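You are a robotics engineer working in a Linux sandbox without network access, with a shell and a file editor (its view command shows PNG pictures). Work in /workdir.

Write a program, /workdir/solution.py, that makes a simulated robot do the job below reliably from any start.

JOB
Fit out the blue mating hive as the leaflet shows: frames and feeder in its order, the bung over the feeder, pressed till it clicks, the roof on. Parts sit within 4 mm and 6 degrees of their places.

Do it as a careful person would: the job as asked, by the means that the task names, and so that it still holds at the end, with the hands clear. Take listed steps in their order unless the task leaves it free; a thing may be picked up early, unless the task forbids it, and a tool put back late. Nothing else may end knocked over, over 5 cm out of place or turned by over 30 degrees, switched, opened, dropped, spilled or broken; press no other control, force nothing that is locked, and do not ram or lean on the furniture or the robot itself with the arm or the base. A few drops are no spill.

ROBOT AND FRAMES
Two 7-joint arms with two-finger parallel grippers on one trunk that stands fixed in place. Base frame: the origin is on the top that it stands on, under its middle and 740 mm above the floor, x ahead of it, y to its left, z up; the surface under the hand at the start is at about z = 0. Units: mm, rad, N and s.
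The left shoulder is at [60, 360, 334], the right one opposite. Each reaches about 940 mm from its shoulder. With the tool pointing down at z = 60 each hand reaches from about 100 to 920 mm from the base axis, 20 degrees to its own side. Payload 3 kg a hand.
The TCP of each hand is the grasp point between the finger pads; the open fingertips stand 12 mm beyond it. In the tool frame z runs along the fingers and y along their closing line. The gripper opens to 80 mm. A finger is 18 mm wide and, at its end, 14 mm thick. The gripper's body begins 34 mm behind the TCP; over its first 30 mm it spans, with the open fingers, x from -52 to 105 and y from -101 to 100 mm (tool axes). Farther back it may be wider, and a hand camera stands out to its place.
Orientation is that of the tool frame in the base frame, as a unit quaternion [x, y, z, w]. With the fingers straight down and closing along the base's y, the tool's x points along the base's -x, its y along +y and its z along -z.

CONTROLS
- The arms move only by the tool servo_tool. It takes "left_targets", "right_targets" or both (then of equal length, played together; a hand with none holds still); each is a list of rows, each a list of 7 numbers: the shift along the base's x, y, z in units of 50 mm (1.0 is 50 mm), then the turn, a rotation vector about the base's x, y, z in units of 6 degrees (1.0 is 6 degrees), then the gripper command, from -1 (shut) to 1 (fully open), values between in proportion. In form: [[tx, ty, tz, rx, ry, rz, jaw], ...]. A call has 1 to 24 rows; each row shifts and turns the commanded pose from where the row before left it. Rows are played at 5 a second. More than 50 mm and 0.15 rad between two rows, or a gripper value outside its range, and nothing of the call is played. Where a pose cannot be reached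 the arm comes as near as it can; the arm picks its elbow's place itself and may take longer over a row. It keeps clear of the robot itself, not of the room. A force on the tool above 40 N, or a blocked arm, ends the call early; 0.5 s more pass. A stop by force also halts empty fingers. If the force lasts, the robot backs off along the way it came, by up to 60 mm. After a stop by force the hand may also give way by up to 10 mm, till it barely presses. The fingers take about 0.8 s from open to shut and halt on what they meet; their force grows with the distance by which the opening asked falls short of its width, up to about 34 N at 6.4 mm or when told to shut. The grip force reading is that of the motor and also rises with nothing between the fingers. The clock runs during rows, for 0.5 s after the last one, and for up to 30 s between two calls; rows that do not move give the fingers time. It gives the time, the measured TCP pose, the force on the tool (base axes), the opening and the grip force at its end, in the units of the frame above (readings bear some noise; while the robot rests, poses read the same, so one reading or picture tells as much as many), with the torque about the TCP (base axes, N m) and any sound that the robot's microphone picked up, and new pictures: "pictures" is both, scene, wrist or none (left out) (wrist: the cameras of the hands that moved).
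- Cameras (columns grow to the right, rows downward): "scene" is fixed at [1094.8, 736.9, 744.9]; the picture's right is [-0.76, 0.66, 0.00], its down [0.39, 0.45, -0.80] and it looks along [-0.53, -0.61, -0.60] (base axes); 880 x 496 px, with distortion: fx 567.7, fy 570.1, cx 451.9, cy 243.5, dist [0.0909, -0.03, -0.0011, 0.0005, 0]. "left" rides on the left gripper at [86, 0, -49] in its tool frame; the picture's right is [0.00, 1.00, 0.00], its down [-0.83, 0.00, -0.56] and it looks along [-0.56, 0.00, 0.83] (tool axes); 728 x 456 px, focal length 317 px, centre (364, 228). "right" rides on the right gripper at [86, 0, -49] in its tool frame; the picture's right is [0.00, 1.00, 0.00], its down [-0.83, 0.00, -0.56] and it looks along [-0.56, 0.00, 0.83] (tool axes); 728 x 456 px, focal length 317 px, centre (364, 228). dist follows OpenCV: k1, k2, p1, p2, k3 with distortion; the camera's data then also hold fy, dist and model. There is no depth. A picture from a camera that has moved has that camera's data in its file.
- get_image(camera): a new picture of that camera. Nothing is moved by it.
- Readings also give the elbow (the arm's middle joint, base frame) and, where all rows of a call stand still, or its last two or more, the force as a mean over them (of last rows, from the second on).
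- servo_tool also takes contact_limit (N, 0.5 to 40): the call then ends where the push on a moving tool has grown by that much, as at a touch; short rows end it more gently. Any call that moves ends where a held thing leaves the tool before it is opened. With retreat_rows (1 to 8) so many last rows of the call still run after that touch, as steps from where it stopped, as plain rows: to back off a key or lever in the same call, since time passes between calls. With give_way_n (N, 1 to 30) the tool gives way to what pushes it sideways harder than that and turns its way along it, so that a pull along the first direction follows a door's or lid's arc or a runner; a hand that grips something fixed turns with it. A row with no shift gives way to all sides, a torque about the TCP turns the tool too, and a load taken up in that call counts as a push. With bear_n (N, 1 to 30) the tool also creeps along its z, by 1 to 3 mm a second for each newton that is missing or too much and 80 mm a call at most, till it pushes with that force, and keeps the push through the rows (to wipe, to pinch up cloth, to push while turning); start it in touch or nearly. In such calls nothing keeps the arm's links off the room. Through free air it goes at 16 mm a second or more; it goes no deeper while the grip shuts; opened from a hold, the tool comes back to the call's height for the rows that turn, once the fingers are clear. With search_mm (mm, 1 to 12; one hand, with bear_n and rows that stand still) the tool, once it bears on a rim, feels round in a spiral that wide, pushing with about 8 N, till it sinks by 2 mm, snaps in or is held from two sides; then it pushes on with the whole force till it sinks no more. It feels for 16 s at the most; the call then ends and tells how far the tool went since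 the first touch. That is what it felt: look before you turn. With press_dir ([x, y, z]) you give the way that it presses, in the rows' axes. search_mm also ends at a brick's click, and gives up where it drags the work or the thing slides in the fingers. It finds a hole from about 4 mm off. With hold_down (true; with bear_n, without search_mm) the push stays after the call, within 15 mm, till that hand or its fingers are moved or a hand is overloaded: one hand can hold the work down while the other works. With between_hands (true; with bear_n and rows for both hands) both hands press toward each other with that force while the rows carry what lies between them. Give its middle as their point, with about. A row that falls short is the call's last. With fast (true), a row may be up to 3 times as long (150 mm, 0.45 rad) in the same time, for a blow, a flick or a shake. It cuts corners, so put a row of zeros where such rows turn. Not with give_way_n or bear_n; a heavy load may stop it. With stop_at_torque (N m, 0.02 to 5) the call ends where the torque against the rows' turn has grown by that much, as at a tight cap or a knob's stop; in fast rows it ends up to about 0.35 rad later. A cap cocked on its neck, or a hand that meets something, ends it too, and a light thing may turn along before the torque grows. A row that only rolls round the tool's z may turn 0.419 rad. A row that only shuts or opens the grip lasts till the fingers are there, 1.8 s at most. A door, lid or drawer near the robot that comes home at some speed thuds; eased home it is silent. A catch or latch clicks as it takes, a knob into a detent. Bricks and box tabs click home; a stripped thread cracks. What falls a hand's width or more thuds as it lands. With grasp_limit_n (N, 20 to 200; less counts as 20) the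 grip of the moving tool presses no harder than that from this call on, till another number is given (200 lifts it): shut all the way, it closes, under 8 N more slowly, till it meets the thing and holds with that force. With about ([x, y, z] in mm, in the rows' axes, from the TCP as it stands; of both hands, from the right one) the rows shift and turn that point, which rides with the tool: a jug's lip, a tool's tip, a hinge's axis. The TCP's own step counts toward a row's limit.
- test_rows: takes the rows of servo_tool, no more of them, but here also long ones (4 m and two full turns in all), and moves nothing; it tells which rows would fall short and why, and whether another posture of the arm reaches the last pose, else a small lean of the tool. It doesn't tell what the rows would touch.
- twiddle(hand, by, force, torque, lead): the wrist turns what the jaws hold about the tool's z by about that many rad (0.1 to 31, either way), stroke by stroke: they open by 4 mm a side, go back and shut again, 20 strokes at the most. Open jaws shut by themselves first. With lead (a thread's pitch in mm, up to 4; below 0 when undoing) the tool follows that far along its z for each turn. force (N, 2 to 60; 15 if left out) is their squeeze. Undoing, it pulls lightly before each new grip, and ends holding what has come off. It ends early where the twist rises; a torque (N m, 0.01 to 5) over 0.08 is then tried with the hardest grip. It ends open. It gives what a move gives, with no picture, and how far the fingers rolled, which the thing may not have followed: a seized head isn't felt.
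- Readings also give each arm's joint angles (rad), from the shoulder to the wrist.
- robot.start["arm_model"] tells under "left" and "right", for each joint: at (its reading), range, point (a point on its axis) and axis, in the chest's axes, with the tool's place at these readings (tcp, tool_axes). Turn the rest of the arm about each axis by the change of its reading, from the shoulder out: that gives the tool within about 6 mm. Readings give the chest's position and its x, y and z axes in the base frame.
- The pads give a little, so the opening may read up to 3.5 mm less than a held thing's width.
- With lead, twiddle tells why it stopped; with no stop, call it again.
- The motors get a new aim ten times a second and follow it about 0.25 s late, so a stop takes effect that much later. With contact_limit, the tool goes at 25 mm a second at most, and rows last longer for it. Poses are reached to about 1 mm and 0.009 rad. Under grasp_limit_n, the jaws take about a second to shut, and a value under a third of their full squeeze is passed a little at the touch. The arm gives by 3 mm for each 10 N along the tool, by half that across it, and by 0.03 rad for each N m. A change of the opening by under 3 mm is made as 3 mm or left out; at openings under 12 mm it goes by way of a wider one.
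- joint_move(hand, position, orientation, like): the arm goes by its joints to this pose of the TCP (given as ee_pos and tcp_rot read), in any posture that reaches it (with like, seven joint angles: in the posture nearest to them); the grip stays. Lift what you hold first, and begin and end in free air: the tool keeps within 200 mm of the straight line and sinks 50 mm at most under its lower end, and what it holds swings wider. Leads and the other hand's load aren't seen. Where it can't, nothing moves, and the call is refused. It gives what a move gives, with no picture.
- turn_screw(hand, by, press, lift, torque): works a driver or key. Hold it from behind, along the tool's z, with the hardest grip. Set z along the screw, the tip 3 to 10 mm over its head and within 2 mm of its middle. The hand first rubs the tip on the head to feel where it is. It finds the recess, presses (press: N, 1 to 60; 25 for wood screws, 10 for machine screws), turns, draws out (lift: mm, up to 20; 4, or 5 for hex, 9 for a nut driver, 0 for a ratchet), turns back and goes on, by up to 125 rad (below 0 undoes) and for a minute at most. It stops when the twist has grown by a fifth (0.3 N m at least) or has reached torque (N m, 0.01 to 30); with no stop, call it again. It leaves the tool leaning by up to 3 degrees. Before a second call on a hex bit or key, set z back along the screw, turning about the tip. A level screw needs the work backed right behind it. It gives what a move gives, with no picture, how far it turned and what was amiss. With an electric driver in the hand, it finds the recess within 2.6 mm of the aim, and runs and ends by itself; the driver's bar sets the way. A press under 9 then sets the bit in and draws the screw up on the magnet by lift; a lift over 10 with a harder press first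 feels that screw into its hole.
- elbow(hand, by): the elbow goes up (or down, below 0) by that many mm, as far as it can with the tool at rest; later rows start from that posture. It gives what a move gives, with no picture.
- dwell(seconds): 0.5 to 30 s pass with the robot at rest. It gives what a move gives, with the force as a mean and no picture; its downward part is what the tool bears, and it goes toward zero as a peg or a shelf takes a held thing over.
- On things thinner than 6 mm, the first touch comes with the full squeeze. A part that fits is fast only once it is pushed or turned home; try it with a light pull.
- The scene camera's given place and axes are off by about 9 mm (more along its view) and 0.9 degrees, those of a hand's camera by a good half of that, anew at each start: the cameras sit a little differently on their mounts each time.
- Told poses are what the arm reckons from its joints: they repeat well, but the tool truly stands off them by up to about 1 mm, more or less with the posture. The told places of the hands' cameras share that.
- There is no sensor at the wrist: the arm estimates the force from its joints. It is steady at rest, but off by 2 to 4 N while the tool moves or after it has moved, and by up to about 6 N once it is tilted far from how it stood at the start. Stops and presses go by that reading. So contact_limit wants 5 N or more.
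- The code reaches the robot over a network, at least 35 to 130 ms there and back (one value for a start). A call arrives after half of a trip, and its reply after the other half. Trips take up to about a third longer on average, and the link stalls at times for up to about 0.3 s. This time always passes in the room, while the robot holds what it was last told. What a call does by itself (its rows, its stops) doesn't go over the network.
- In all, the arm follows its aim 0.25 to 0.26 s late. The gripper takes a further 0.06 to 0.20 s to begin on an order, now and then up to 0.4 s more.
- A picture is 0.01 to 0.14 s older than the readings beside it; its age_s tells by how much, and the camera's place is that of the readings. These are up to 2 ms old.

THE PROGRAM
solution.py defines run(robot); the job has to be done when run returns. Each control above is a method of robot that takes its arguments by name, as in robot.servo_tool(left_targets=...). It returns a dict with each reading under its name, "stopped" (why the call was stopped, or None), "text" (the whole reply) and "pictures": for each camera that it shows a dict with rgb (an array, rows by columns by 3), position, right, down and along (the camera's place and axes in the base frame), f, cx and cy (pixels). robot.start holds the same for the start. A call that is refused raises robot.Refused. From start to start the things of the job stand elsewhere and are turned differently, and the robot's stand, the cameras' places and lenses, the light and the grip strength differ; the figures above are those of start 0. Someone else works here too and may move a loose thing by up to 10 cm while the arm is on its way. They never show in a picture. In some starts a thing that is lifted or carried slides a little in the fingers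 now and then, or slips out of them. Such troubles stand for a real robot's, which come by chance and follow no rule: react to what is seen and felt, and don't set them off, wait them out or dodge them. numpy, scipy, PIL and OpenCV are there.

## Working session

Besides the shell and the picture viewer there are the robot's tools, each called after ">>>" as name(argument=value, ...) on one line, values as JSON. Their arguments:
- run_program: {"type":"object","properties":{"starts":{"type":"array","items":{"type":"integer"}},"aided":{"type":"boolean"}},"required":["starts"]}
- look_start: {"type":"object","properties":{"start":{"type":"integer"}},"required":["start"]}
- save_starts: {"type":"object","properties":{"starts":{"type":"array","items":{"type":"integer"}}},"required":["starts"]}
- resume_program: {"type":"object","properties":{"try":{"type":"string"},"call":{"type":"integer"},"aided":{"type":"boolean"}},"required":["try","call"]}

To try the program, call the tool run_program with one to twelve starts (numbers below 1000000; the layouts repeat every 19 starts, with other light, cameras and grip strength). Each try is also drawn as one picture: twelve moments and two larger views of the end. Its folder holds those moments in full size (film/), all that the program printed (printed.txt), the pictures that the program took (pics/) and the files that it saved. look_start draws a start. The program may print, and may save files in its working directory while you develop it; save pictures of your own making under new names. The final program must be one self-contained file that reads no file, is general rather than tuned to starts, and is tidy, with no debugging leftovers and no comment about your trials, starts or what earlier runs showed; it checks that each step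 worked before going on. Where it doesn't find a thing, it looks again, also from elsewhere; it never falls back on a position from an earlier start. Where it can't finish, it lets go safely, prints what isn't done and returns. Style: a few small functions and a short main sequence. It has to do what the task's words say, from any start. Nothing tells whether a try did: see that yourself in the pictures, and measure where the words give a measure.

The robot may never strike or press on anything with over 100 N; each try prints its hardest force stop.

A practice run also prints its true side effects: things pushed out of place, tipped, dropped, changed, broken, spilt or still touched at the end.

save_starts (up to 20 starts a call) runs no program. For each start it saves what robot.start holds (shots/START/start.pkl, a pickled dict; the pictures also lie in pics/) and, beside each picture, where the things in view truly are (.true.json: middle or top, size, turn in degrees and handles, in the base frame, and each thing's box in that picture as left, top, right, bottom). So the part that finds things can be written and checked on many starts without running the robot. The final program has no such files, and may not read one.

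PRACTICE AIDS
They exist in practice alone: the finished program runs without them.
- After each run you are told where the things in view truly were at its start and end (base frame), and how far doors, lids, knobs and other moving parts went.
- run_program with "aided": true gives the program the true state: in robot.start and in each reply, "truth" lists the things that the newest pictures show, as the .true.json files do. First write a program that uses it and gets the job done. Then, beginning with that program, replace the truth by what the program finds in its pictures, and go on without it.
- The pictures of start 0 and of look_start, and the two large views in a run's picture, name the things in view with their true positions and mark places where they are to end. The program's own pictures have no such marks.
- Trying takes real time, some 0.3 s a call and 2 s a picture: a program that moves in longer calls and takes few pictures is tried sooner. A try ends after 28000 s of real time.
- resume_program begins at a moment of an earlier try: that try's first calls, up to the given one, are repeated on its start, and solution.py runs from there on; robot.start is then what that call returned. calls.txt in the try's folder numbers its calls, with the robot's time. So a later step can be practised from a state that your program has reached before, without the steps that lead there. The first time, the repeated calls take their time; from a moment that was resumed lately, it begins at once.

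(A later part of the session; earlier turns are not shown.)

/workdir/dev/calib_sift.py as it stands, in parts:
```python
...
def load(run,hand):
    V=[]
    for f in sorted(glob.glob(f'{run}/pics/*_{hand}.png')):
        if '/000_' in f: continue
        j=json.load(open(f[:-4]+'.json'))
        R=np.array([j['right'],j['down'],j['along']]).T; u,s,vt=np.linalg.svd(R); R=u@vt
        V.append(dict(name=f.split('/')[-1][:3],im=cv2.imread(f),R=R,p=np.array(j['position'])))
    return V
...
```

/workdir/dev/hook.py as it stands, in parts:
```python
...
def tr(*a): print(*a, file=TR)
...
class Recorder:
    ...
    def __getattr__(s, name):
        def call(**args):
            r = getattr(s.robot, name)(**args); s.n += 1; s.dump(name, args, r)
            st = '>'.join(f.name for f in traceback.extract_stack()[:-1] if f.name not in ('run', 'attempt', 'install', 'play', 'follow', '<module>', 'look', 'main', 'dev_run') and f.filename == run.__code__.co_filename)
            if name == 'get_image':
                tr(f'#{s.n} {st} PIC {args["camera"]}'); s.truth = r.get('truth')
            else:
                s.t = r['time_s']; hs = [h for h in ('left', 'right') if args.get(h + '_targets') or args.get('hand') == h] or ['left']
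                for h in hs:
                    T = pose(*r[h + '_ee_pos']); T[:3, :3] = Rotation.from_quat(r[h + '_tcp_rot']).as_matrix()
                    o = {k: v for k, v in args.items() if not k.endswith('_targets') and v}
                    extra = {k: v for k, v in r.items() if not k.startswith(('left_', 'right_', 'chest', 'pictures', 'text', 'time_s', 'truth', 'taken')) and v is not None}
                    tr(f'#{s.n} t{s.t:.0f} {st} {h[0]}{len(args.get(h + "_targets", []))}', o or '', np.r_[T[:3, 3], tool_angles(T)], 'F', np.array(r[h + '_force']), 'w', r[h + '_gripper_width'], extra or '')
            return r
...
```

View /workdir/runs/007_start1/film.png

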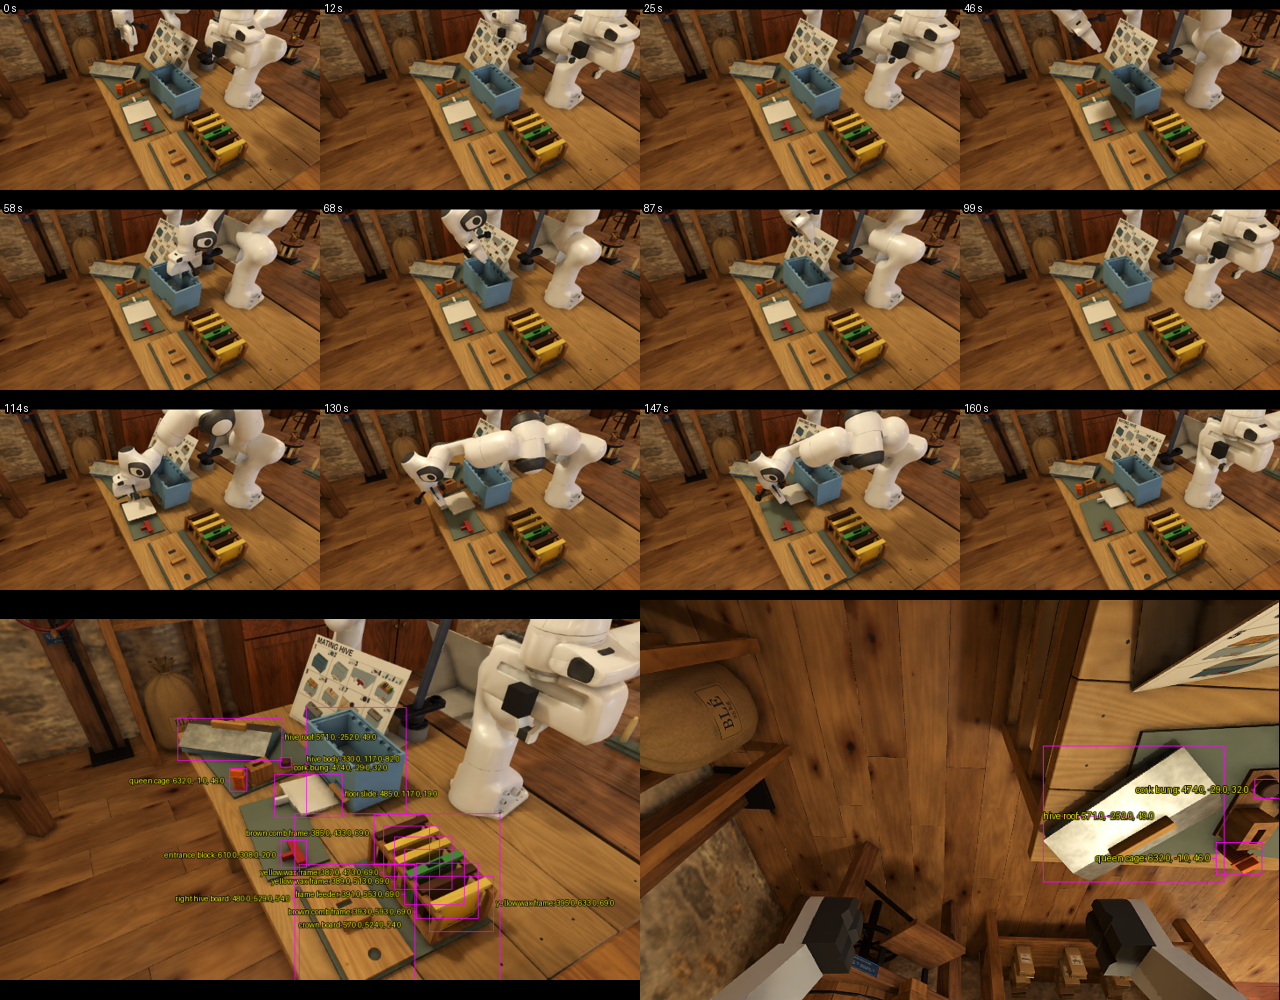

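```bash
cd /workdir && sed -i "s/if not k.startswith(('left_', 'right_', 'chest'/if not k.startswith(('left', 'right', 'chest'/" dev/hook.py && cat > dev/tr.sh <<'E'
#!/bin/bash
# compact trace: dev/tr.sh run from to
sed -E 's/\{"(left|right) joints allow[^]]*\]\}//; s/, "(left|right) joints allow[^]]*\]//; s/\{.fast.: True\}/fast/; s/\{.contact_limit.: ([0-9]+)\}/cl\1/; s/stopped in row ([0-9]+) \([a-z ]*\): /r\1 /; s/the force on the tool changed by as much as was asked[^"]*/TOUCH/; s/ +/ /g; s/\[ /[/g' /workdir/runs/$1*/trace.txt | awk -v a=${2:-0} -v b=${3:-9999} '/^#/{n=substr($1,2)+0} n>=a&&n<=b' | cut -c1-${W:-170}
E
chmod +x dev/tr.sh; dev/tr.sh 007_start9 17
```

```text
#17 t34 survey>calibrate>travel l14 fast [491.4 287.5 306.2 -155.2 -5.1 0.1] F [1.1 -1.0 0.8] w 80.0 
#18 survey>calibrate PIC left
 put calibrate hive body [387.5 239.2 -0.0 85.7 0.0 0.0] mark 0.00
#19 t40 survey>find>look_down>travel l19 fast [558.4 150.7 362.4 0.4 30.0 0.5] F [-0.9 -0.1 0.4] w 80.0 
#20 survey>find>look_down PIC left
 put spot stand [523.1 -61.0 -0.1 9.6 -0.1 -0.0] mark 0.86
 put spot frame feeder [418.4 550.6 116.5 89.2 -0.4 0.1] mark 0.91
 put spot floor slide [594.0 144.3 8.8 -176.0 0.3 1.1] mark 0.92
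 put spot entrance block [643.1 259.9 9.8 159.7 0.1 0.1] mark 0.95
 put spot yellow frame [419.4 629.7 117.7 89.3 -1.0 0.2] mark 0.94
 put spot brown frame [419.0 590.0 117.3 89.3 -0.8 0.1] mark 0.90
 put spot brown frame [417.0 430.7 115.9 89.3 -0.4 0.1] mark 0.86
 put spot yellow frame [417.4 470.4 116.9 89.3 -0.7 0.2] mark 0.86
 put spot yellow frame [418.3 510.3 117.1 89.3 -0.8 0.2] mark 0.84
 put spot crown board [598.6 528.5 9.1 89.4 -0.1 -0.4] mark 0.96
 put spot queen cage [612.8 -67.8 10.9 165.8 0.4 0.1] mark 0.83
 put spot bung [434.6 -76.1 20.6 10.1 0.0 0.0] mark 0.73
 put spot roof [556.4 -216.9 11.0 7.6 -0.1 -0.1] mark 0.97
=== 2 yellow frame from call 20
#21 t50 take>travel l13 fast [418.9 629.7 182.1 -1.0 0.2 0.7] F [0.9 0.2 0.4] w 27.0 
#22 take PIC left
 put take yellow frame [417.9 629.7 118.3 89.2 -0.9 0.2] mark 0.95
#23 t51 take>move l2 [418.4 629.6 156.5 -0.5 0.0 1.0] F [1.2 0.3 1.4] w 27.0 
#24 t53 take>feel l7 cl9 [417.5 629.2 122.4 -1.0 0.1 0.9] F [2.4 -0.2 -0.4] w 27.0 
#25 t54 take>fingers l1 [417.5 629.2 122.4 -1.0 0.5 0.6] F [1.4 0.1 -0.6] w 16.7 
 put take yellow frame [417.9 629.2 118.3 89.0 -0.6 0.3] mark 0.95
#26 t56 take l3 [417.3 629.3 146.5 -1.0 0.3 0.6] F [0.8 -0.5 -1.2] w 16.7 
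#27 t60 insert>travel l19 [380.5 149.5 276.9 -4.1 0.4 0.3] F [0.7 -0.5 0.2] w 16.7 
#28 insert>line_up PIC left
 line_up yellow 49/54 [382.6 149.4 271.7 85.9 -0.3 -0.7] moved [-0.0 -1.7 -1.1 -0.8 0.0 0.0]
 line_up blue 475/513 [387.2 239.6 0.4 85.7 0.0 0.1] moved [0.4 0.3 0.4 0.1 0.0 -0.0]
 rel [-90.5 -1.7 271.2 0.2 -0.4 -0.8]
#29 t62 insert>move l6 [378.3 150.2 181.8 -4.6 1.0 -0.0] F [1.6 0.8 0.5] w 16.7 
#30 insert>line_up PIC left
 line_up yellow 50/54 [380.3 150.0 176.7 85.5 0.1 0.1] moved [-0.0 0.0 0.1 0.1 0.0 0.0]
 line_up blue 253/321 [387.4 239.8 0.3 85.7 0.0 0.1] moved [0.2 -0.2 -0.1 0.0 0.0 -0.0]
 rel [-90.2 0.8 176.4 -0.2 0.0 0.0]
#31 t63 insert>move l2 [379.3 149.8 167.4 -4.1 1.0 -0.0] F [0.1 1.3 1.7] w 16.7 
#32 t65 insert>feel l6 cl9 [379.5 150.1 159.2 -4.1 0.8 -0.0] F [-1.0 -3.5 3.0] w 16.7 
#33 t67 insert>feel l4 cl9 [379.4 150.1 156.1 -4.4 1.0 -0.0] F [0.7 -1.1 -0.3] w 16.7 {'stopped': "r4 TOUCH", 'stopped in row 4 (left hand)': "the force on the tool chang
#34 t77 insert l1 {'bear_n': 12, 'search_mm': 4, 'press_dir': [0, 0, -1]} [376.8 152.0 155.5 -5.3 1.1 -0.4] F [0.8 -1.3 1.3] w 16.7 {'stopped': 'r1 it sank and bears agai
#35 t78 let_go>fingers l1 [376.7 152.0 155.3 -5.3 1.1 -0.3] F [0.6 -0.3 0.9] w 22.8 
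#36 t79 let_go>move l4 [377.1 152.3 225.3 -5.3 1.1 -0.3] F [1.1 -1.0 0.2] w 22.8 
#37 seated PIC left
 seated yellow 99/100 [378.9 151.9 149.8 84.8 0.0 -0.1] moved [1.6 2.2 1.5 -0.2 0.0 -0.9]
 seated blue 361/408 [387.1 241.9 0.2 84.7 -0.0 0.1] moved [2.1 0.5 -0.1 -0.0 -0.0 -1.0]
 rel [-90.4 0.0 149.6 0.1 0.0 -0.2]
 seated yellow 81/106 [381.0 151.9 157.4 84.4 0.1 0.3] moved [1.7 0.2 -1.9 0.2 0.0 -1.3]
 seated blue 357/404 [387.1 241.9 0.2 84.7 -0.0 0.1] moved [2.1 0.5 -0.1 -0.0 -0.0 -1.0]
 rel [-90.2 -2.0 157.3 -0.3 0.1 0.2]
=== 3 brown frame from call 37
#38 t83 take>travel l12 fast [419.1 590.0 180.9 -0.8 0.1 0.8] F [1.7 -0.7 0.0] w 26.8 
#39 take PIC left
 put take brown frame [417.6 590.1 117.0 89.3 -0.8 -0.1] mark 0.90
#40 t84 take>move l2 [417.7 589.5 156.3 -0.8 0.1 0.8] F [0.9 -0.9 1.6] w 26.8 
#41 t86 take>feel l8 cl9 [417.5 589.5 121.4 -0.9 -0.2 0.5] F [0.3 0.8 1.4] w 26.8 
#42 t87 take>fingers l1 [417.4 589.4 121.4 -0.9 -0.2 0.5] F [0.3 0.9 1.4] w 17.3 
 put take brown frame [417.6 589.4 117.0 89.1 -0.5 -0.1] mark 0.90
#43 t88 take l3 [417.8 590.4 145.5 -0.8 -0.2 0.5] F [0.5 0.0 0.5] w 17.3 
#44 t93 insert>travel l17 [382.6 188.1 277.2 -5.2 0.1 0.5] F [1.4 0.0 -0.2] w 17.3 
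#45 insert>line_up PIC left
 line_up brown 50/59 [384.4 188.0 272.3 84.9 -0.4 0.1] moved [-0.0 -1.6 -0.5 -0.1 0.0 0.0]
 line_up blue 605/655 [387.0 241.7 0.3 84.5 -0.0 0.1] moved [-0.2 0.1 0.1 0.0 0.0 -0.2]
 rel [-53.8 -2.0 272.0 0.3 -0.4 0.0]
#46 t95 insert>move l6 [380.5 187.7 181.0 -5.7 -0.4 -0.2] F [0.6 -1.1 1.2] w 17.3 
#47 insert>line_up PIC left
 line_up brown 54/60 [382.3 187.5 176.2 84.3 0.2 -0.2] moved [-0.0 0.0 0.1 0.1 -0.0 0.0]
 line_up blue 347/399 [387.2 241.6 0.1 84.5 0.0 0.1] moved [-0.1 -0.2 -0.1 -0.1 0.0 -0.1]
 rel [-54.3 -0.2 176.0 -0.1 0.2 -0.3]
#48 t96 insert>move l2 [380.2 188.1 167.6 -5.6 0.1 0.2] F [0.7 -0.2 1.2] w 17.3 
#49 t98 insert>feel l7 cl9 [380.6 187.9 157.6 -5.6 -0.2 -0.2] F [1.0 0.0 0.2] w 17.3 
#50 t99 insert>feel l3 cl9 [380.3 188.1 155.1 -5.6 0.0 0.2] F [0.0 -1.1 1.9] w 17.3 {'stopped': "r3 TOUCH", 'stopped in row 3 (left hand)': "the force on the tool changed
#51 t104 insert l1 {'bear_n': 12, 'search_mm': 4, 'press_dir': [0, 0, -1]} [380.5 185.1 154.7 -5.8 0.1 0.2] F [-0.1 0.6 0.8] w 17.5 {'stopped': 'r1 it sank and bears agai
#52 t106 let_go>fingers l1 [380.5 185.0 154.6 -5.8 0.1 0.2] F [1.6 -0.1 1.5] w 23.4 
#53 t107 let_go>move l4 [380.0 184.7 224.4 -5.8 0.1 0.1] F [0.6 -1.4 0.2] w 23.4 
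#54 seated PIC left
 seated brown 93/106 [383.1 184.3 149.4 84.5 -0.0 -0.2] moved [-3.5 -1.2 1.3 -0.3 -0.0 -0.0]
 seated blue 455/520 [386.6 238.7 0.2 84.5 0.0 0.1] moved [-2.9 0.3 0.0 0.1 0.0 0.0]
 rel [-54.5 -1.3 149.2 -0.0 -0.0 -0.3]
 seated brown 67/104 [380.7 185.0 158.9 84.4 0.0 -0.4] moved [-3.0 1.2 -0.2 -0.5 0.0 -0.1]
 seated blue 369/512 [386.7 240.6 0.2 84.5 0.0 0.1] moved [-1.0 0.3 0.1 0.1 -0.0 -0.0]
 rel [-56.0 1.0 158.7 -0.1 0.0 -0.5]
=== 4 brown frame from call 54
#55 t110 take>travel l9 fast [417.8 432.6 179.8 -0.6 0.1 -9.5] F [1.3 -2.6 1.4] w 27.4 
#56 take PIC left
 put take brown frame [415.5 430.2 116.8 89.1 -0.1 -0.2] mark 0.96
#57 t111 take>move l2 [415.0 431.1 155.4 -1.1 -0.3 -9.9] F [3.4 1.8 1.2] w 27.4 
#58 t113 take>feel l7 cl9 [415.9 432.1 120.3 -0.6 -0.3 -9.9] F [1.0 -1.2 3.4] w 27.4 
#59 t114 take>fingers l1 [415.9 432.2 121.5 -0.6 -0.3 -9.9] F [-0.4 -0.6 6.5] w 17.5 
 put take brown frame [415.5 431.4 116.8 89.4 9.9 -0.2] mark 0.96
#60 t115 take l4 [415.9 430.5 144.9 -0.5 0.1 -0.0] F [-0.6 -1.1 -0.8] w 17.3 
#61 t118 insert>travel l13 [386.2 220.7 278.0 -5.6 -0.2 -0.1] F [0.6 0.7 -0.2] w 17.3 
#62 insert>line_up PIC left
 line_up brown 53/60 [387.3 220.6 273.0 84.4 0.1 -0.2] moved [-0.0 -1.5 -0.2 -0.1 0.0 0.0]
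 line_up blue 613/678 [386.7 239.2 0.1 84.6 0.0 0.1] moved [0.5 -0.0 -0.0 0.0 -0.0 0.1]
 rel [-18.5 -1.7 272.9 -0.2 0.1 -0.4]
#63 t120 insert>move l6 [384.3 221.0 180.5 -5.6 0.5 0.3] F [1.7 0.3 2.1] w 17.3 
#64 insert>line_up PIC left
 line_up brown 50/60 [385.5 220.9 175.6 84.4 -0.3 0.5] moved [-0.0 -0.1 0.1 0.0 0.0 0.0]
 line_up blue 330/408 [387.1 239.2 0.3 84.5 -0.0 0.2] moved [0.1 -0.5 0.2 0.0 -0.0 -0.1]
 rel [-18.4 0.5 175.4 -0.1 -0.3 0.3]
#65 t122 insert>move l2 [384.6 220.9 167.7 -5.6 0.1 -0.1] F [1.0 -0.6 -0.7] w 17.3 
#66 t124 insert>feel l7 cl9 [384.3 220.9 157.9 -5.5 0.2 -0.2] F [1.8 -6.5 1.8] w 17.3 
#67 t125 insert>feel l3 cl9 [384.6 221.2 155.4 -5.5 -0.1 0.0] F [1.6 -2.4 1.6] w 17.3 {'stopped': "r3 TOUCH", 'stopped in row 3 (left hand)': "the force on the tool chang
#68 t131 insert l1 {'bear_n': 12, 'search_mm': 4, 'press_dir': [0, 0, -1]} [385.7 220.1 155.4 -6.1 -0.2 0.2] F [0.9 0.8 4.1] w 17.3 {'stopped': 'r1 it sank and bears agai
#69 t132 let_go>fingers l1 [385.6 220.1 155.3 -6.1 -0.2 0.2] F [1.4 0.1 1.8] w 23.2 
#70 t133 let_go>move l4 [384.9 220.1 225.3 -6.1 -0.2 0.2] F [0.3 -0.3 2.0] w 23.2 
#71 seated PIC left
 seated brown 93/100 [386.0 220.0 150.1 84.0 -0.0 -0.5] moved [-1.2 -0.2 1.8 -0.7 -0.0 -0.5]
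 seated blue 501/582 [388.0 238.1 0.1 84.1 -0.0 0.1] moved [-1.0 -0.9 -0.2 -0.1 0.0 -0.4]
 rel [-18.2 0.5 150.0 -0.1 -0.0 -0.7]
 seated brown 60/106 [386.1 220.4 159.0 83.8 0.0 -0.2] moved [-0.8 -0.2 -0.3 -0.4 0.0 -0.7]
 seated blue 486/571 [388.0 238.1 0.1 84.1 -0.0 0.1] moved [-1.0 -0.9 -0.2 -0.1 -0.0 -0.4]
 rel [-17.8 0.4 158.9 -0.3 0.0 -0.3]
#72 t136 park>travel l12 fast [319.9 600.3 429.2 -2.5 0.1 -0.0] F [2.5 -1.2 0.0] w 23.2 
```

```bash
cd /workdir && W=230 dev/tr.sh 007_start0 17 72
```

```text
#17 t33 survey>calibrate>travel l14 fast [514.5 -8.1 306.7 178.1 -4.9 -0.0] F [-2.9 4.0 -0.3] w 79.9 
#18 survey>calibrate PIC left
 put calibrate hive body [401.7 -3.6 0.0 90.5 -0.0 0.0] mark 0.00
 put spot stand [578.7 -190.9 -0.4 0.1 -0.1 0.0] mark 0.81
 put spot frame feeder [425.1 333.9 116.6 97.7 0.0 0.0] mark 0.91
 put spot floor slide [571.1 -36.3 9.0 -97.5 -0.1 0.2] mark 0.95
 put spot entrance block [621.0 120.4 9.7 2.0 -0.2 -0.1] mark 0.77
 put spot yellow frame [430.6 294.5 117.3 97.7 0.1 0.1] mark 0.96
 put spot brown frame [442.0 215.5 117.0 97.9 0.0 0.1] mark 0.93
 put spot brown frame [420.5 373.4 117.3 97.7 0.0 0.1] mark 0.86
 put spot yellow frame [414.3 413.2 117.3 97.8 -0.3 0.1] mark 0.96
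 put spot yellow frame [436.2 254.4 117.2 97.9 0.2 0.1] mark 0.86
 put spot crown board [601.5 440.9 10.4 90.2 -0.0 -0.1] mark 0.95
#19 t46 survey>find>look_down>travel l21 fast [561.0 143.7 356.0 -0.1 30.3 -0.3] F [-0.3 -1.7 -2.0] w 79.9 
#20 survey>find>look_down PIC left
 put spot queen cage [627.5 -195.3 11.0 4.8 0.1 -0.0] mark 0.87
 put spot bung [489.4 -192.4 20.9 0.1 0.0 0.0] mark 0.77
 put spot roof [535.6 -437.9 10.9 104.4 0.0 0.0] mark 0.79
=== 8 crown board from call 20
#21 t50 take>travel l11 fast [600.4 459.2 95.6 0.0 14.7 0.4] F [-0.3 2.7 2.0] w 36.0 
#22 take PIC left
 put take crown board [600.8 441.4 10.0 90.2 -0.2 -0.1] mark 0.91
#23 t51 take>move l2 [601.0 460.0 70.1 0.6 14.9 -0.0] F [-0.8 2.0 -1.7] w 36.0 
#24 t54 take>feel l8 cl9 [601.5 460.2 34.9 0.1 14.9 0.0] F [-0.5 1.0 -0.1] w 36.0 
#25 t55 take>fingers l1 [601.4 460.2 35.0 0.1 14.9 0.0] F [-0.7 1.1 1.7] w 15.7 
 put take crown board [600.8 441.7 10.1 90.1 -0.0 -0.1] mark 0.91
#26 t56 take l3 [601.1 459.8 58.2 0.2 15.2 0.4] F [-0.8 0.0 -2.6] w 15.7 
#27 t61 insert>travel l20 [401.7 15.1 274.9 0.4 15.1 0.0] F [-1.6 3.0 -1.2] w 15.7 
#28 insert>line_up PIC left
 line_up wood 144/198 [401.4 -3.4 250.3 90.4 -0.0 -0.0] moved [0.0 -0.3 0.4 -0.1 0.0 0.0]
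 line_up blue 149/157 [401.3 -3.7 0.1 90.5 -0.0 0.0] moved [-0.1 0.3 0.1 -0.0 -0.0 -0.1]
 rel [0.4 0.0 250.3 -0.1 0.0 -0.0]
#29 t63 insert>move l6 [401.7 14.2 192.7 0.8 14.9 -0.0] F [-1.4 0.5 -1.6] w 15.7 
#30 insert>line_up PIC left
 line_up wood 191/198 [401.5 -4.3 168.4 90.8 0.0 -0.2] moved [0.0 0.1 0.2 -0.1 -0.0 -0.0]
 line_up blue 102/118 [401.5 -4.2 -0.2 90.5 -0.0 0.0] moved [-0.5 -0.1 -0.3 -0.0 0.0 0.1]
 rel [-0.1 -0.0 168.6 0.3 0.0 -0.2]
#31 t64 insert>move l2 [401.6 13.7 184.4 0.4 15.1 0.2] F [0.0 1.4 -0.3] w 15.7 
#32 t66 insert>feel l7 cl9 [401.7 14.9 175.5 0.2 15.3 -0.3] F [0.5 2.4 0.3] w 15.7 
#33 t67 insert>feel l2 cl9 [402.2 14.5 174.7 0.6 15.2 -0.2] F [-2.4 4.2 7.2] w 15.7 
#34 t69 let_go>fingers l1 [402.2 14.5 174.6 0.6 15.2 -0.2] F [0.0 2.6 1.9] w 35.6 
#35 t70 let_go>move l4 [405.1 14.5 241.7 1.1 15.3 0.1] F [-1.2 1.2 -0.6] w 35.6 
#36 seated PIC left
 seated wood 303/319 [402.1 -3.4 149.8 90.6 -0.1 0.0] moved [0.8 -0.6 1.0 0.0 -0.1 0.1]
 seated blue 305/317 [401.6 -3.3 -0.2 90.5 -0.0 0.0] moved [0.9 -0.1 0.0 -0.0 -0.0 -0.0]
 rel [0.0 -0.5 150.0 0.1 -0.1 0.0]
 seated wood 250/320 [402.1 -4.1 154.8 90.6 1.9 -0.1] moved [0.1 -0.6 -2.0 -0.1 1.9 0.1]
 seated blue 236/248 [401.6 -3.2 -0.2 90.5 -0.0 0.0] moved [0.9 -0.1 -0.0 0.0 -0.0 0.0]
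 rel [-0.7 -0.5 155.0 0.1 1.9 -0.2]
=== 9 queen cage from call 36
#37 t74 take>travel l14 fast [627.9 -195.0 142.4 -85.4 -15.5 -0.1] F [-1.3 2.5 -0.9] w 31.7 
#38 take PIC left
 put take queen cage [628.2 -196.1 10.7 5.3 -0.0 0.4] mark 0.83
#39 t75 take>move l2 [627.0 -197.2 117.7 -84.4 -14.3 -0.0] F [1.3 2.2 1.4] w 31.7 
#40 t77 take>feel l8 cl9 [628.3 -196.7 82.7 -85.0 -14.6 0.3] F [0.2 1.7 0.9] w 31.7 
#41 t78 take>fingers l1 [628.3 -196.7 82.6 -85.0 -14.6 0.3] F [0.2 1.7 0.9] w 12.2 
 put take queen cage [628.6 -196.1 10.7 5.0 -0.3 0.4] mark 0.83
#42 t79 take l3 [628.5 -195.9 106.1 -85.0 -14.6 0.3] F [0.0 2.5 -0.1] w 12.2 
#43 t84 insert>travel l19 [402.3 -39.8 266.2 0.6 -14.7 -0.1] F [1.6 2.4 -0.6] w 12.2 
#44 insert>line_up PIC left
 line_up orange 59/89 [401.1 -40.0 193.9 90.6 0.1 0.4] moved [-0.1 0.7 -0.4 0.2 0.1 0.0]
 line_up wood 180/197 [402.0 -3.4 149.4 90.8 -0.1 0.0] moved [-0.0 -0.4 0.6 0.0 -0.1 0.2]
 rel [-36.5 1.4 44.6 -0.2 0.3 0.4]
#45 t85 insert>move l3 [402.9 -39.3 239.6 1.2 -15.4 -0.0] F [0.1 1.6 -0.2] w 12.2 
#46 insert>line_up PIC left
 line_up orange 59/89 [402.8 -39.5 167.4 91.2 0.1 -0.6] moved [-0.1 -0.2 0.0 -0.4 0.0 -0.0]
 line_up wood 213/235 [402.0 -3.6 149.5 90.8 -0.1 0.0] moved [-0.2 0.0 0.1 -0.0 -0.0 0.0]
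 rel [-35.9 -0.3 17.9 0.3 0.3 -0.6]
#47 t86 insert>move l2 [403.4 -39.8 233.0 0.5 -15.1 0.3] F [-0.4 1.2 0.5] w 12.2 
#48 t88 insert>feel l7 cl9 [403.0 -40.0 223.5 0.4 -14.5 0.6] F [-3.7 3.0 1.0] w 12.2 
#49 t92 insert>feel l12 cl9 [402.8 -40.2 178.6 1.0 -14.6 0.1] F [0.5 1.3 1.6] w 12.2 {'stopped': "r12 TOUCH", 'stopped in row 12 (left hand)': "the force on the tool changed by as much as was asked; the commanded pose now lies on 
#50 t93 let_go>fingers l1 [402.8 -40.2 178.5 1.0 -14.6 0.1] F [0.5 1.4 1.3] w 32.2 
#51 t94 let_go>move l4 [400.4 -40.8 247.9 1.0 -14.6 0.1] F [1.1 3.5 -0.3] w 32.2 
#52 seated PIC left
 seated orange 57/73 [403.3 -40.2 105.5 91.2 -0.4 0.2] moved [-0.7 -0.8 0.5 0.2 -0.2 0.4]
 seated wood 218/239 [402.2 -4.3 150.1 90.7 -0.2 0.0] moved [-0.7 -0.2 0.6 0.0 -0.0 -0.2]
 rel [-36.0 -0.8 -44.5 0.5 -0.2 0.1]
 seated orange 23/80 [402.9 -38.8 117.3 90.8 -0.3 0.1] moved [0.7 -0.4 0.4 0.0 -0.2 0.0]
 seated wood 218/243 [402.2 -4.3 150.1 90.6 -0.2 0.0] moved [-0.7 -0.2 0.6 0.0 -0.0 -0.2]
 rel [-34.6 -0.4 -32.6 0.2 -0.1 0.0]
=== 10 bung from call 52
#53 t100 take>travel l23 fast [489.8 -192.5 105.4 150.0 -15.4 -0.3] F [0.2 0.3 -0.1] w 52.4 
#54 take PIC left
 put take bung [489.4 -191.3 21.1 0.0 -0.0 -0.1] mark 0.85
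 put take bung [489.4 -191.3 21.1 0.1 0.0 0.0] mark 0.85
#55 t101 take>move l2 [490.4 -191.0 80.8 150.4 -14.9 0.4] F [-1.4 1.1 1.6] w 52.4 
#56 t104 take>feel l8 cl9 [489.4 -191.3 45.6 150.0 -14.9 -0.2] F [-2.0 2.1 0.5] w 52.4 
#57 t105 take>fingers l1 [489.5 -191.2 45.7 150.0 -14.9 -0.2] F [-2.1 2.1 0.4] w 32.6 
 put take bung [489.5 -191.1 21.1 -0.1 -0.1 0.1] mark 0.85
#58 t106 take l3 [489.0 -191.1 69.3 150.0 -14.9 -0.2] F [-0.3 0.1 -0.6] w 32.6 
#59 t110 insert>travel l16 [401.3 85.5 225.2 -179.4 -14.9 -0.5] F [-0.9 0.5 0.7] w 32.6 
#60 insert>line_up PIC left
 line_up brown 14/23 [400.8 85.7 201.3 30.5 -0.0 0.6] moved [-0.4 0.3 0.7 0.1 0.2 -0.0]
 line_up wood 152/182 [402.7 -4.2 149.8 90.7 -0.1 0.0] moved [0.1 -0.6 -0.3 -0.0 0.0 0.0]
 rel [90.0 0.9 51.4 -60.2 0.0 0.5]
#61 t111 insert>move l3 [402.4 86.1 193.5 -179.1 -14.5 -0.0] F [-1.0 1.7 -0.5] w 32.6 
#62 insert>line_up PIC left
 line_up brown 15/23 [402.3 86.1 169.5 30.9 -0.1 -0.0] moved [0.2 -0.1 -0.1 0.0 0.1 0.0]
 line_up wood 113/142 [402.9 -4.2 149.8 90.6 -0.1 0.0] moved [0.0 -0.2 0.0 0.0 0.0 -0.0]
 rel [90.3 -0.4 19.5 -59.7 -0.0 -0.1]
#63 t112 insert>move l2 [401.5 85.4 185.7 -179.5 -14.5 0.1] F [-0.9 3.1 1.6] w 32.6 
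#64 t114 insert>feel l7 cl9 [402.3 86.2 176.8 -179.1 -14.6 -0.0] F [-0.7 2.5 4.0] w 32.6 
#65 t115 insert>feel l2 cl9 [402.6 86.2 176.8 -179.5 -14.6 -0.1] F [-1.9 2.5 4.6] w 32.6 {'stopped': "r2 TOUCH", 'stopped in row 2 (left hand)': "the force on the tool changed by as much as was asked; the commanded pose now lies o
#66 t130 insert l1 {'bear_n': 12, 'search_mm': 4, 'press_dir': [0, 0, -1]} [397.1 91.2 177.1 -178.3 -14.0 0.1] F [7.7 0.1 4.4] w 32.6 {"left joints allow a turn about the tool's z of": [1.92, -5.236], 'the left tool went since the
#67 t131 l5 {'bear_n': 30} [398.9 91.0 172.5 -178.1 -13.6 0.3] F [13.6 0.9 28.8] w 32.6 {"left joints allow a turn about the tool's z of": [1.92, -4.538], 'heard': 'snap'}
#68 t133 let_go>fingers l1 [398.8 91.4 172.4 -178.1 -13.6 0.2] F [0.7 0.2 -1.5] w 51.5 
#69 t135 let_go>move l4 [393.3 92.7 232.7 -178.1 -14.5 0.2] F [-1.4 1.6 -1.4] w 51.5 
#70 t140 find>look_down>travel l21 fast [426.8 83.7 247.0 -0.0 30.3 -0.1] F [-1.1 2.9 -1.4] w 79.6 
#71 find>look_down PIC left
#72 t142 find>look_down>travel l8 fast [560.8 143.9 356.4 -0.1 30.0 -0.3] F [-1.5 2.1 0.3] w 79.6 
```

```bash
cd /workdir && W=330 dev/tr.sh 007_start6 50 72 | grep -v 'left joints allow a turn about the tool.s z of": \[[0-9., -]*\]}$x'; W=200 dev/tr.sh 007_start6 86 112; python3 - <<'E'
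import pickle
f=open('runs/007_start0/log.pkl','rb'); L=[]
while True:
    try: L.append(pickle.load(f))
    except EOFError: break
for n in (65,66,67,68): print(n,L[n][2]['text'][:900].replace('\n',' | '),'\n')
E
```

```text
#50 t94 let_go>move l4 [399.3 211.9 248.5 178.7 0.7 -0.2] F [-0.5 -0.3 1.7] w 32.0 {"left joints allow a turn about the tool's z of": [1.745, -5.585], 'stops so far': '1, the hardest at 40 N'}
#51 seated PIC left
 seated orange 62/68 [400.8 212.3 105.2 89.1 0.1 -0.2] moved [0.5 1.6 -0.2 -0.1 0.1 0.6]
 seated wood 217/276 [402.8 248.1 150.5 89.1 -0.1 0.0] moved [0.4 0.5 0.5 0.1 -0.0 0.6]
 rel [-35.9 1.4 -45.2 0.0 0.1 -0.2]
 seated orange 34/70 [404.3 211.2 116.9 89.4 0.0 0.1] moved [-0.5 -1.9 -0.5 0.1 0.1 0.9]
 seated wood 217/276 [402.8 248.1 150.5 89.1 -0.1 0.0] moved [0.4 0.5 0.5 0.1 -0.0 0.5]
 rel [-36.9 -2.1 -33.5 0.3 0.1 0.0]
=== 10 bung from call 51
#52 t101 take>travel l23 fast [489.1 -37.1 103.1 31.2 -0.0 -0.0] F [-0.5 -0.7 1.3] w 52.0 {"left joints allow a turn about the tool's z of": [5.585, -1.396], 'stops so far': '1, the hardest at 40 N'}
#53 take PIC left
 put take bung [489.1 -37.6 20.2 1.2 0.0 -0.1] mark 0.82
 put take bung [489.1 -37.6 20.2 1.1 0.0 0.0] mark 0.82
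#54 t102 take>move l2 [489.0 -37.0 77.7 30.7 -0.0 -0.0] F [-0.3 0.0 1.6] w 52.0 {"left joints allow a turn about the tool's z of": [5.585, -1.396], 'stops so far': '1, the hardest at 40 N'}
#55 t104 take>feel l8 cl9 [488.9 -38.8 42.4 31.3 0.0 -0.0] F [0.9 -0.1 2.0] w 52.0 {"left joints allow a turn about the tool's z of": [5.585, -1.396], 'stops so far': '1, the hardest at 40 N'}
#56 t106 take>fingers l1 [488.9 -38.4 42.2 31.3 -0.0 0.1] F [0.7 -0.1 2.0] w 32.4 {"left joints allow a turn about the tool's z of": [5.585, -1.396], 'stops so far': '1, the hardest at 40 N'}
 put take bung [489.4 -38.0 20.2 1.3 0.1 0.1] mark 0.82
#57 t107 take l3 [489.1 -38.9 66.5 31.3 -0.0 0.1] F [0.3 0.2 1.0] w 32.4 {"left joints allow a turn about the tool's z of": [5.585, -1.396], 'stops so far': '1, the hardest at 40 N'}
#58 t112 insert>travel l18 [403.6 337.8 223.0 58.9 -0.0 0.3] F [-0.2 -0.4 0.6] w 32.4 {"left joints allow a turn about the tool's z of": [5.585, -1.745], 'stops so far': '1, the hardest at 40 N'}
#59 insert>line_up PIC left
 line_up brown 14/22 [403.8 338.3 201.8 28.9 -0.2 0.4] moved [-0.1 -0.1 0.9 0.2 -0.4 -0.0]
 line_up wood 120/131 [402.4 247.9 150.1 89.1 -0.0 0.0] moved [-0.1 0.4 -0.4 -0.0 0.0 -0.0]
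 rel [90.4 0.1 51.7 -60.2 -0.2 0.4]
#60 t113 insert>move l3 [404.7 336.9 191.0 59.4 0.2 -0.1] F [-0.1 -0.2 1.0] w 32.4 {"left joints allow a turn about the tool's z of": [5.411, -1.745], 'stops so far': '1, the hardest at 40 N'}
#61 insert>line_up PIC left
 line_up brown 18/22 [404.7 336.8 170.3 29.4 -0.6 0.2] moved [-0.4 -0.2 0.5 0.2 -0.4 0.0]
 line_up wood 89/103 [402.6 247.7 150.0 89.1 -0.0 -0.0] moved [-0.3 -0.2 -0.1 -0.0 0.0 -0.0]
 rel [89.2 -0.7 20.3 -59.6 -0.6 0.2]
#62 t114 insert>move l2 [403.6 338.1 182.0 58.9 0.7 0.1] F [0.0 -0.1 1.4] w 32.4 {"left joints allow a turn about the tool's z of": [5.411, -1.745], 'stops so far': '1, the hardest at 40 N'}
#63 t116 insert>feel l7 cl9 [404.1 337.8 173.5 58.8 0.9 -0.3] F [-3.8 -2.7 5.7] w 32.4 {"left joints allow a turn about the tool's z of": [5.411, -1.745], 'stops so far': '1, the hardest at 40 N'}
#64 t117 insert>feel l2 cl9 [404.3 337.6 173.5 59.1 0.7 0.1] F [-1.7 -0.9 3.9] w 32.4 {'stopped': "r2 TOUCH", 'stops so far': '1, the hardest at 40 N', 'stopped in row 2 (left hand)': "the force on the tool changed by as much as was asked; the commanded pose now lies on the row's line, as far along as the tool got"}
#65 t123 insert l1 {'bear_n': 12, 'search_mm': 4, 'press_dir': [0, 0, -1]} [404.0 334.9 173.5 59.3 0.7 0.1] F [-0.9 1.6 2.3] w 32.4 {'stopped': 'r1 it sank and bears again, or is held from two sides; the commanded pose is now the measured one', 'the left tool went since the first touch': [-0.2, -2.8, 0.0], 'stops so far': '1, th
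#66 t124 l5 {'bear_n': 30} [404.1 335.4 172.1 59.2 0.5 0.0] F [-11.1 4.6 28.9] w 32.4 {"left joints allow a turn about the tool's z of": [5.411, -1.745], 'heard': 'snap', 'stops so far': '1, the hardest at 40 N'}
#67 t126 let_go>fingers l1 [404.1 335.5 172.0 59.3 0.7 0.1] F [-1.0 0.3 0.6] w 52.4 {"left joints allow a turn about the tool's z of": [5.411, -1.745], 'stops so far': '1, the hardest at 40 N'}
#68 t128 let_go>move l4 [403.9 334.4 232.5 59.3 0.7 -0.0] F [-0.9 -0.9 0.2] w 52.4 {"left joints allow a turn about the tool's z of": [5.585, -1.745], 'stops so far': '1, the hardest at 40 N'}
#69 seated PIC left
 seated brown 64/64 [404.6 335.8 149.8 29.2 0.0 -0.1] moved [-0.4 -1.9 -0.1 -0.1 0.0 0.2]
 seated wood 98/134 [402.4 246.7 150.2 88.7 0.0 -0.0] moved [-1.0 0.2 0.2 0.0 0.0 -0.4]
 rel [89.1 -0.2 -0.3 -59.5 0.0 -0.0]
 seated brown 21/64 [404.7 339.0 158.5 29.2 -0.0 -0.0] moved [1.3 0.9 0.5 -0.0 -0.0 0.1]
 seated wood 94/136 [402.4 247.4 150.1 88.8 0.0 -0.0] moved [-0.2 0.2 0.1 -0.0 0.1 -0.3]
 rel [91.6 -0.3 8.5 -59.6 -0.0 0.0]
=== 11 roof from call 69
#70 t130 refresh>look_down>use>park>travel l10 fast [319.9 600.4 429.8 -2.1 0.1 0.1] F [-0.1 -1.2 1.1] w 52.4 {"left joints allow a turn about the tool's z of": [4.014, -4.014], 'stops so far': '1, the hardest at 40 N'}
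#71 t134 refresh>look_down>travel r18 fast [348.1 243.9 303.1 0.1 14.9 -0.1] F [-1.6 -0.5 -1.7] w 80.0 {"right joints allow a turn about the tool's z of": [1.396, -4.538], 'stops so far': '1, the hardest at 40 N'}
#72 refresh>look_down PIC right
 put refresh hive body [400.9 246.4 0.4 88.6 0.0 0.0] mark 0.74
#86 t174 let_go>move r4 [402.6 238.1 286.7 93.2 0.1 0.2] F [-1.2 0.4 -2.0] w 35.8 {"right joints allow a turn about the tool's z of": [3.142, -2.967], 'stops so far': '1, the hardest at 40 N'}
#87 seated PIC right
 seated metal 198/218 [399.3 242.1 147.3 92.5 0.0 0.0] moved [-4.4 1.5 7.9 -0.0 -0.0 4.0]
 seated blue 0/0 [400.9 246.4 0.4 88.6 0.0 0.0] moved [-0.0 0.0 -0.0 -0.0 -0.0 0.0]
 rel [-4.4 1.5 146.9 4.0 -0.0 -0.0]
 seated metal 192/217 [399.3 243.0 147.5 92.6 -0.1 0.0] moved [-3.6 1.6 -3.9 -0.0 -0.1 4.0]
 seated blue 0/0 [400.9 246.4 0.4 88.6 0.0 0.0] moved [-0.0 0.0 -0.0 -0.0 -0.0 0.0]
 rel [-3.6 1.6 147.1 4.0 -0.1 -0.0]
#88 t179 refresh>look_down>use>park>travel r18 fast [319.0 -600.0 429.5 2.5 -0.2 0.5] F [-1.0 1.0 -1.3] w 35.8 {"right joints allow a turn about the tool's z of": [2.269, -4.014], 'stops so far': '1, 
#89 t182 refresh>look_down>travel l11 fast [417.7 246.5 322.3 -0.3 30.0 -0.3] F [-0.3 -1.2 2.3] w 80.0 {"left joints allow a turn about the tool's z of": [3.84, -1.92], 'stops so far': '1, the hardest
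#90 refresh>look_down PIC left
#91 t184 refresh>find>look_down>travel l6 fast [422.1 246.7 262.8 0.4 30.2 0.1] F [-0.8 -0.8 1.5] w 80.0 {"left joints allow a turn about the tool's z of": [3.84, -1.92], 'stops so far': '1, the harde
#92 refresh>find>look_down PIC left
#93 t186 refresh>find>look_down>travel l8 fast [552.7 150.8 372.3 0.1 29.9 0.3] F [0.7 -1.3 -0.1] w 80.0 {"left joints allow a turn about the tool's z of": [4.014, -1.745], 'stops so far': '1, the har
#94 refresh>find>look_down PIC left
#95 t189 refresh>find>look_down>travel l11 fast [552.8 520.5 372.1 -0.2 29.9 -0.2] F [-1.1 -1.4 0.1] w 80.0 {"left joints allow a turn about the tool's z of": [3.316, -2.443], 'stops so far': '1, the 
#96 refresh>find>look_down PIC left
#97 t192 refresh>find>look_down>use>park>travel l9 fast [320.3 599.1 429.6 -2.5 0.2 -0.0] F [-0.6 0.5 0.7] w 80.0 {"left joints allow a turn about the tool's z of": [4.014, -4.014], 'stops so far': '1
#98 t196 refresh>find>look_down>travel r12 fast [563.1 -252.3 356.3 -0.0 30.1 -0.1] F [-3.4 -1.3 -1.4] w 80.0 {"right joints allow a turn about the tool's z of": [1.745, -4.712], 'stops so far': '1, t
#99 refresh>find>look_down PIC right
#100 t199 refresh>find>look_down>use>park>travel r12 fast [319.7 -599.9 430.7 2.4 0.0 -0.2] F [0.3 0.5 -0.9] w 80.0 {"right joints allow a turn about the tool's z of": [2.269, -4.014], 'stops so far':
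#101 t202 refresh>find>look_down>travel l12 fast [392.6 151.0 372.3 0.0 30.0 0.1] F [-0.3 -1.0 0.7] w 80.0 {"left joints allow a turn about the tool's z of": [4.014, -1.745], 'stops so far': '1, the h
#102 refresh>find>look_down PIC left
#103 t206 refresh>find>look_down>travel l11 fast [392.9 520.9 372.8 0.0 29.9 0.1] F [-0.2 -1.3 1.7] w 80.0 {"left joints allow a turn about the tool's z of": [3.316, -2.443], 'stops so far': '1, the h
#104 refresh>find>look_down PIC left
#105 t208 refresh>find>look_down>use>park>travel l8 fast [319.5 599.9 429.9 -1.9 0.1 -0.3] F [1.3 -1.2 1.0] w 80.0 {"left joints allow a turn about the tool's z of": [4.014, -4.014], 'stops so far': '
#106 t211 refresh>find>look_down>travel r11 fast [403.0 -251.9 356.3 -0.1 30.0 -0.0] F [-4.1 -1.8 -2.6] w 80.0 {"right joints allow a turn about the tool's z of": [1.745, -5.061], 'stops so far': '1, 
#107 refresh>find>look_down PIC right
#108 t214 find>look_down>use>park>travel r11 fast [319.5 -600.6 430.0 2.1 0.1 0.0] F [-1.6 -0.1 -0.2] w 80.0 {"right joints allow a turn about the tool's z of": [2.269, -4.014], 'stops so far': '1, th
#109 t217 find>look_down>travel l11 fast [419.8 242.7 262.4 0.1 29.8 0.3] F [-0.9 -0.4 1.3] w 80.0 {"left joints allow a turn about the tool's z of": [3.84, -1.92], 'stops so far': '1, the hardest at 
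#110 find>look_down PIC left
#111 t219 find>look_down>travel l8 fast [553.5 150.4 372.0 -0.3 29.9 -0.1] F [-0.7 -0.8 1.3] w 80.0 {"left joints allow a turn about the tool's z of": [4.887, -1.745], 'stops so far': '1, the hardest 
#112 find>look_down PIC left
65 time_s: 115.3 | left_ee_pos: [402.6, 86.2, 176.8] | left_tcp_rot: [0.992, 0.004, -0.127, 0.0] | left_force: [-1.9, 2.5, 4.6] | left_ft_torque: [-0.35, -0.35, -0.02] | left_gripper_width: 32.6 | left_grip_force: 34.1 | left_joint angles: [-0.88, 0.471, 1.492, 2.431, -0.396, 0.93, -2.201] | left_elbow: [218.9, 422.0, 612.9] | right_ee_pos: [319.5, -600.8, 429.7] | right_tcp_rot: [-0.019, 1.0, 0.002, 0.0] | right_force: [1.6, -0.5, 0.5] | right_ft_torque: [0.1, 0.2, -0.04] | right_gripper_width: 79.9 | right_grip_force: 0.0 | right_joint angles: [-0.468, -0.67, -0.218, 2.428, -0.134, 1.377, -0.651] | right_elbow: [-66.9, -316.1, 632.0] | left joints allow a turn about the tool's z of: [1.92, -4.538] | chest position: [0.3, 0.1, 334.0] | chest axes: [[1.0, 0.0, 0.0], [0.0, 1.0, 0.0], [0.0, 0.0, 1.0]] | stopped in row 2 (left hand): the force on the tool changed by as much as was asked; the commanded pose now lies on the row's line 

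66 time_s: 129.7 | left_ee_pos: [397.1, 91.2, 177.1] | left_tcp_rot: [0.992, 0.015, -0.122, 0.003] | left_force: [7.7, 0.1, 4.4] | left_mean force: [-0.51, 2.18, 8.24] | left_ft_torque: [-0.11, -0.07, -0.27] | left_gripper_width: 32.6 | left_grip_force: 34.3 | left_joint angles: [-0.939, 0.471, 1.543, 2.464, -0.405, 0.909, -2.173] | left_elbow: [213.0, 429.1, 614.1] | right_ee_pos: [319.6, -600.7, 429.7] | right_tcp_rot: [-0.019, 1.0, 0.002, 0.0] | right_force: [1.6, -0.4, 0.3] | right_mean force: [1.6, -0.4, 0.42] | right_ft_torque: [0.08, 0.2, -0.03] | right_gripper_width: 79.9 | right_grip_force: 0.0 | right_joint angles: [-0.466, -0.67, -0.218, 2.428, -0.134, 1.377, -0.651] | right_elbow: [-66.9, -316.1, 632.0] | left joints allow a turn about the tool's z of: [1.92, -5.236] | the left tool went since the first touch: [-5.5, 5.0, 0.5] | chest position: [0.3, 0.1, 334.0] | chest axes: [[1.0, 0.0, 0.0001], [0.0, 1.0, 0.0], [-0.0001 

67 time_s: 131.3 | left_ee_pos: [398.9, 91.0, 172.5] | left_tcp_rot: [0.993, 0.017, -0.118, 0.005] | left_force: [13.6, 0.9, 28.8] | left_mean force: [12.71, 1.14, 22.02] | left_ft_torque: [-0.21, -0.37, -0.17] | left_gripper_width: 32.6 | left_grip_force: 33.8 | left_joint angles: [-0.92, 0.469, 1.518, 2.468, -0.414, 0.888, -2.169] | left_elbow: [214.0, 427.0, 614.1] | right_ee_pos: [319.4, -600.8, 429.7] | right_tcp_rot: [-0.019, 1.0, 0.002, 0.0] | right_force: [1.7, -0.4, 0.6] | right_mean force: [1.64, -0.28, 0.47] | right_ft_torque: [0.09, 0.21, -0.03] | right_gripper_width: 79.9 | right_grip_force: 0.1 | right_joint angles: [-0.466, -0.67, -0.218, 2.428, -0.134, 1.377, -0.651] | right_elbow: [-66.9, -316.1, 632.0] | left joints allow a turn about the tool's z of: [1.92, -4.538] | chest position: [0.2, 0.1, 334.0] | chest axes: [[1.0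, 0.0, 0.0003], [0.0, 1.0, 0.0001], [-0.0003, -0.0001, 1.0]] | heard: snap 

68 time_s: 133.2 | left_ee_pos: [398.8, 91.4, 172.4] | left_tcp_rot: [0.993, 0.017, -0.118, 0.004] | left_force: [0.7, 0.2, -1.5] | left_mean force: [0.72, 0.18, -1.49] | left_ft_torque: [0.08, -0.02, -0.35] | left_gripper_width: 51.5 | left_grip_force: 0.0 | left_joint angles: [-0.922, 0.471, 1.518, 2.468, -0.415, 0.888, -2.169] | left_elbow: [215.0, 427.1, 614.0] | right_ee_pos: [319.5, -600.7, 429.7] | right_tcp_rot: [-0.019, 1.0, 0.002, 0.0] | right_force: [1.9, 0.4, 0.6] | right_mean force: [1.95, 0.17, 0.78] | right_ft_torque: [0.0, 0.24, -0.03] | right_gripper_width: 79.9 | right_grip_force: 0.1 | right_joint angles: [-0.466, -0.67, -0.218, 2.428, -0.134, 1.377, -0.651] | right_elbow: [-66.9, -316.1, 632.0] | left joints allow a turn about the tool's z of: [1.92, -4.538] | chest position: [0.3, 0.1, 334.0] | chest axes: [[1.0, 0.0, 0.0], [0.0, 1.0, 0.0], [0.0, 0.0, 1.0]] 
```

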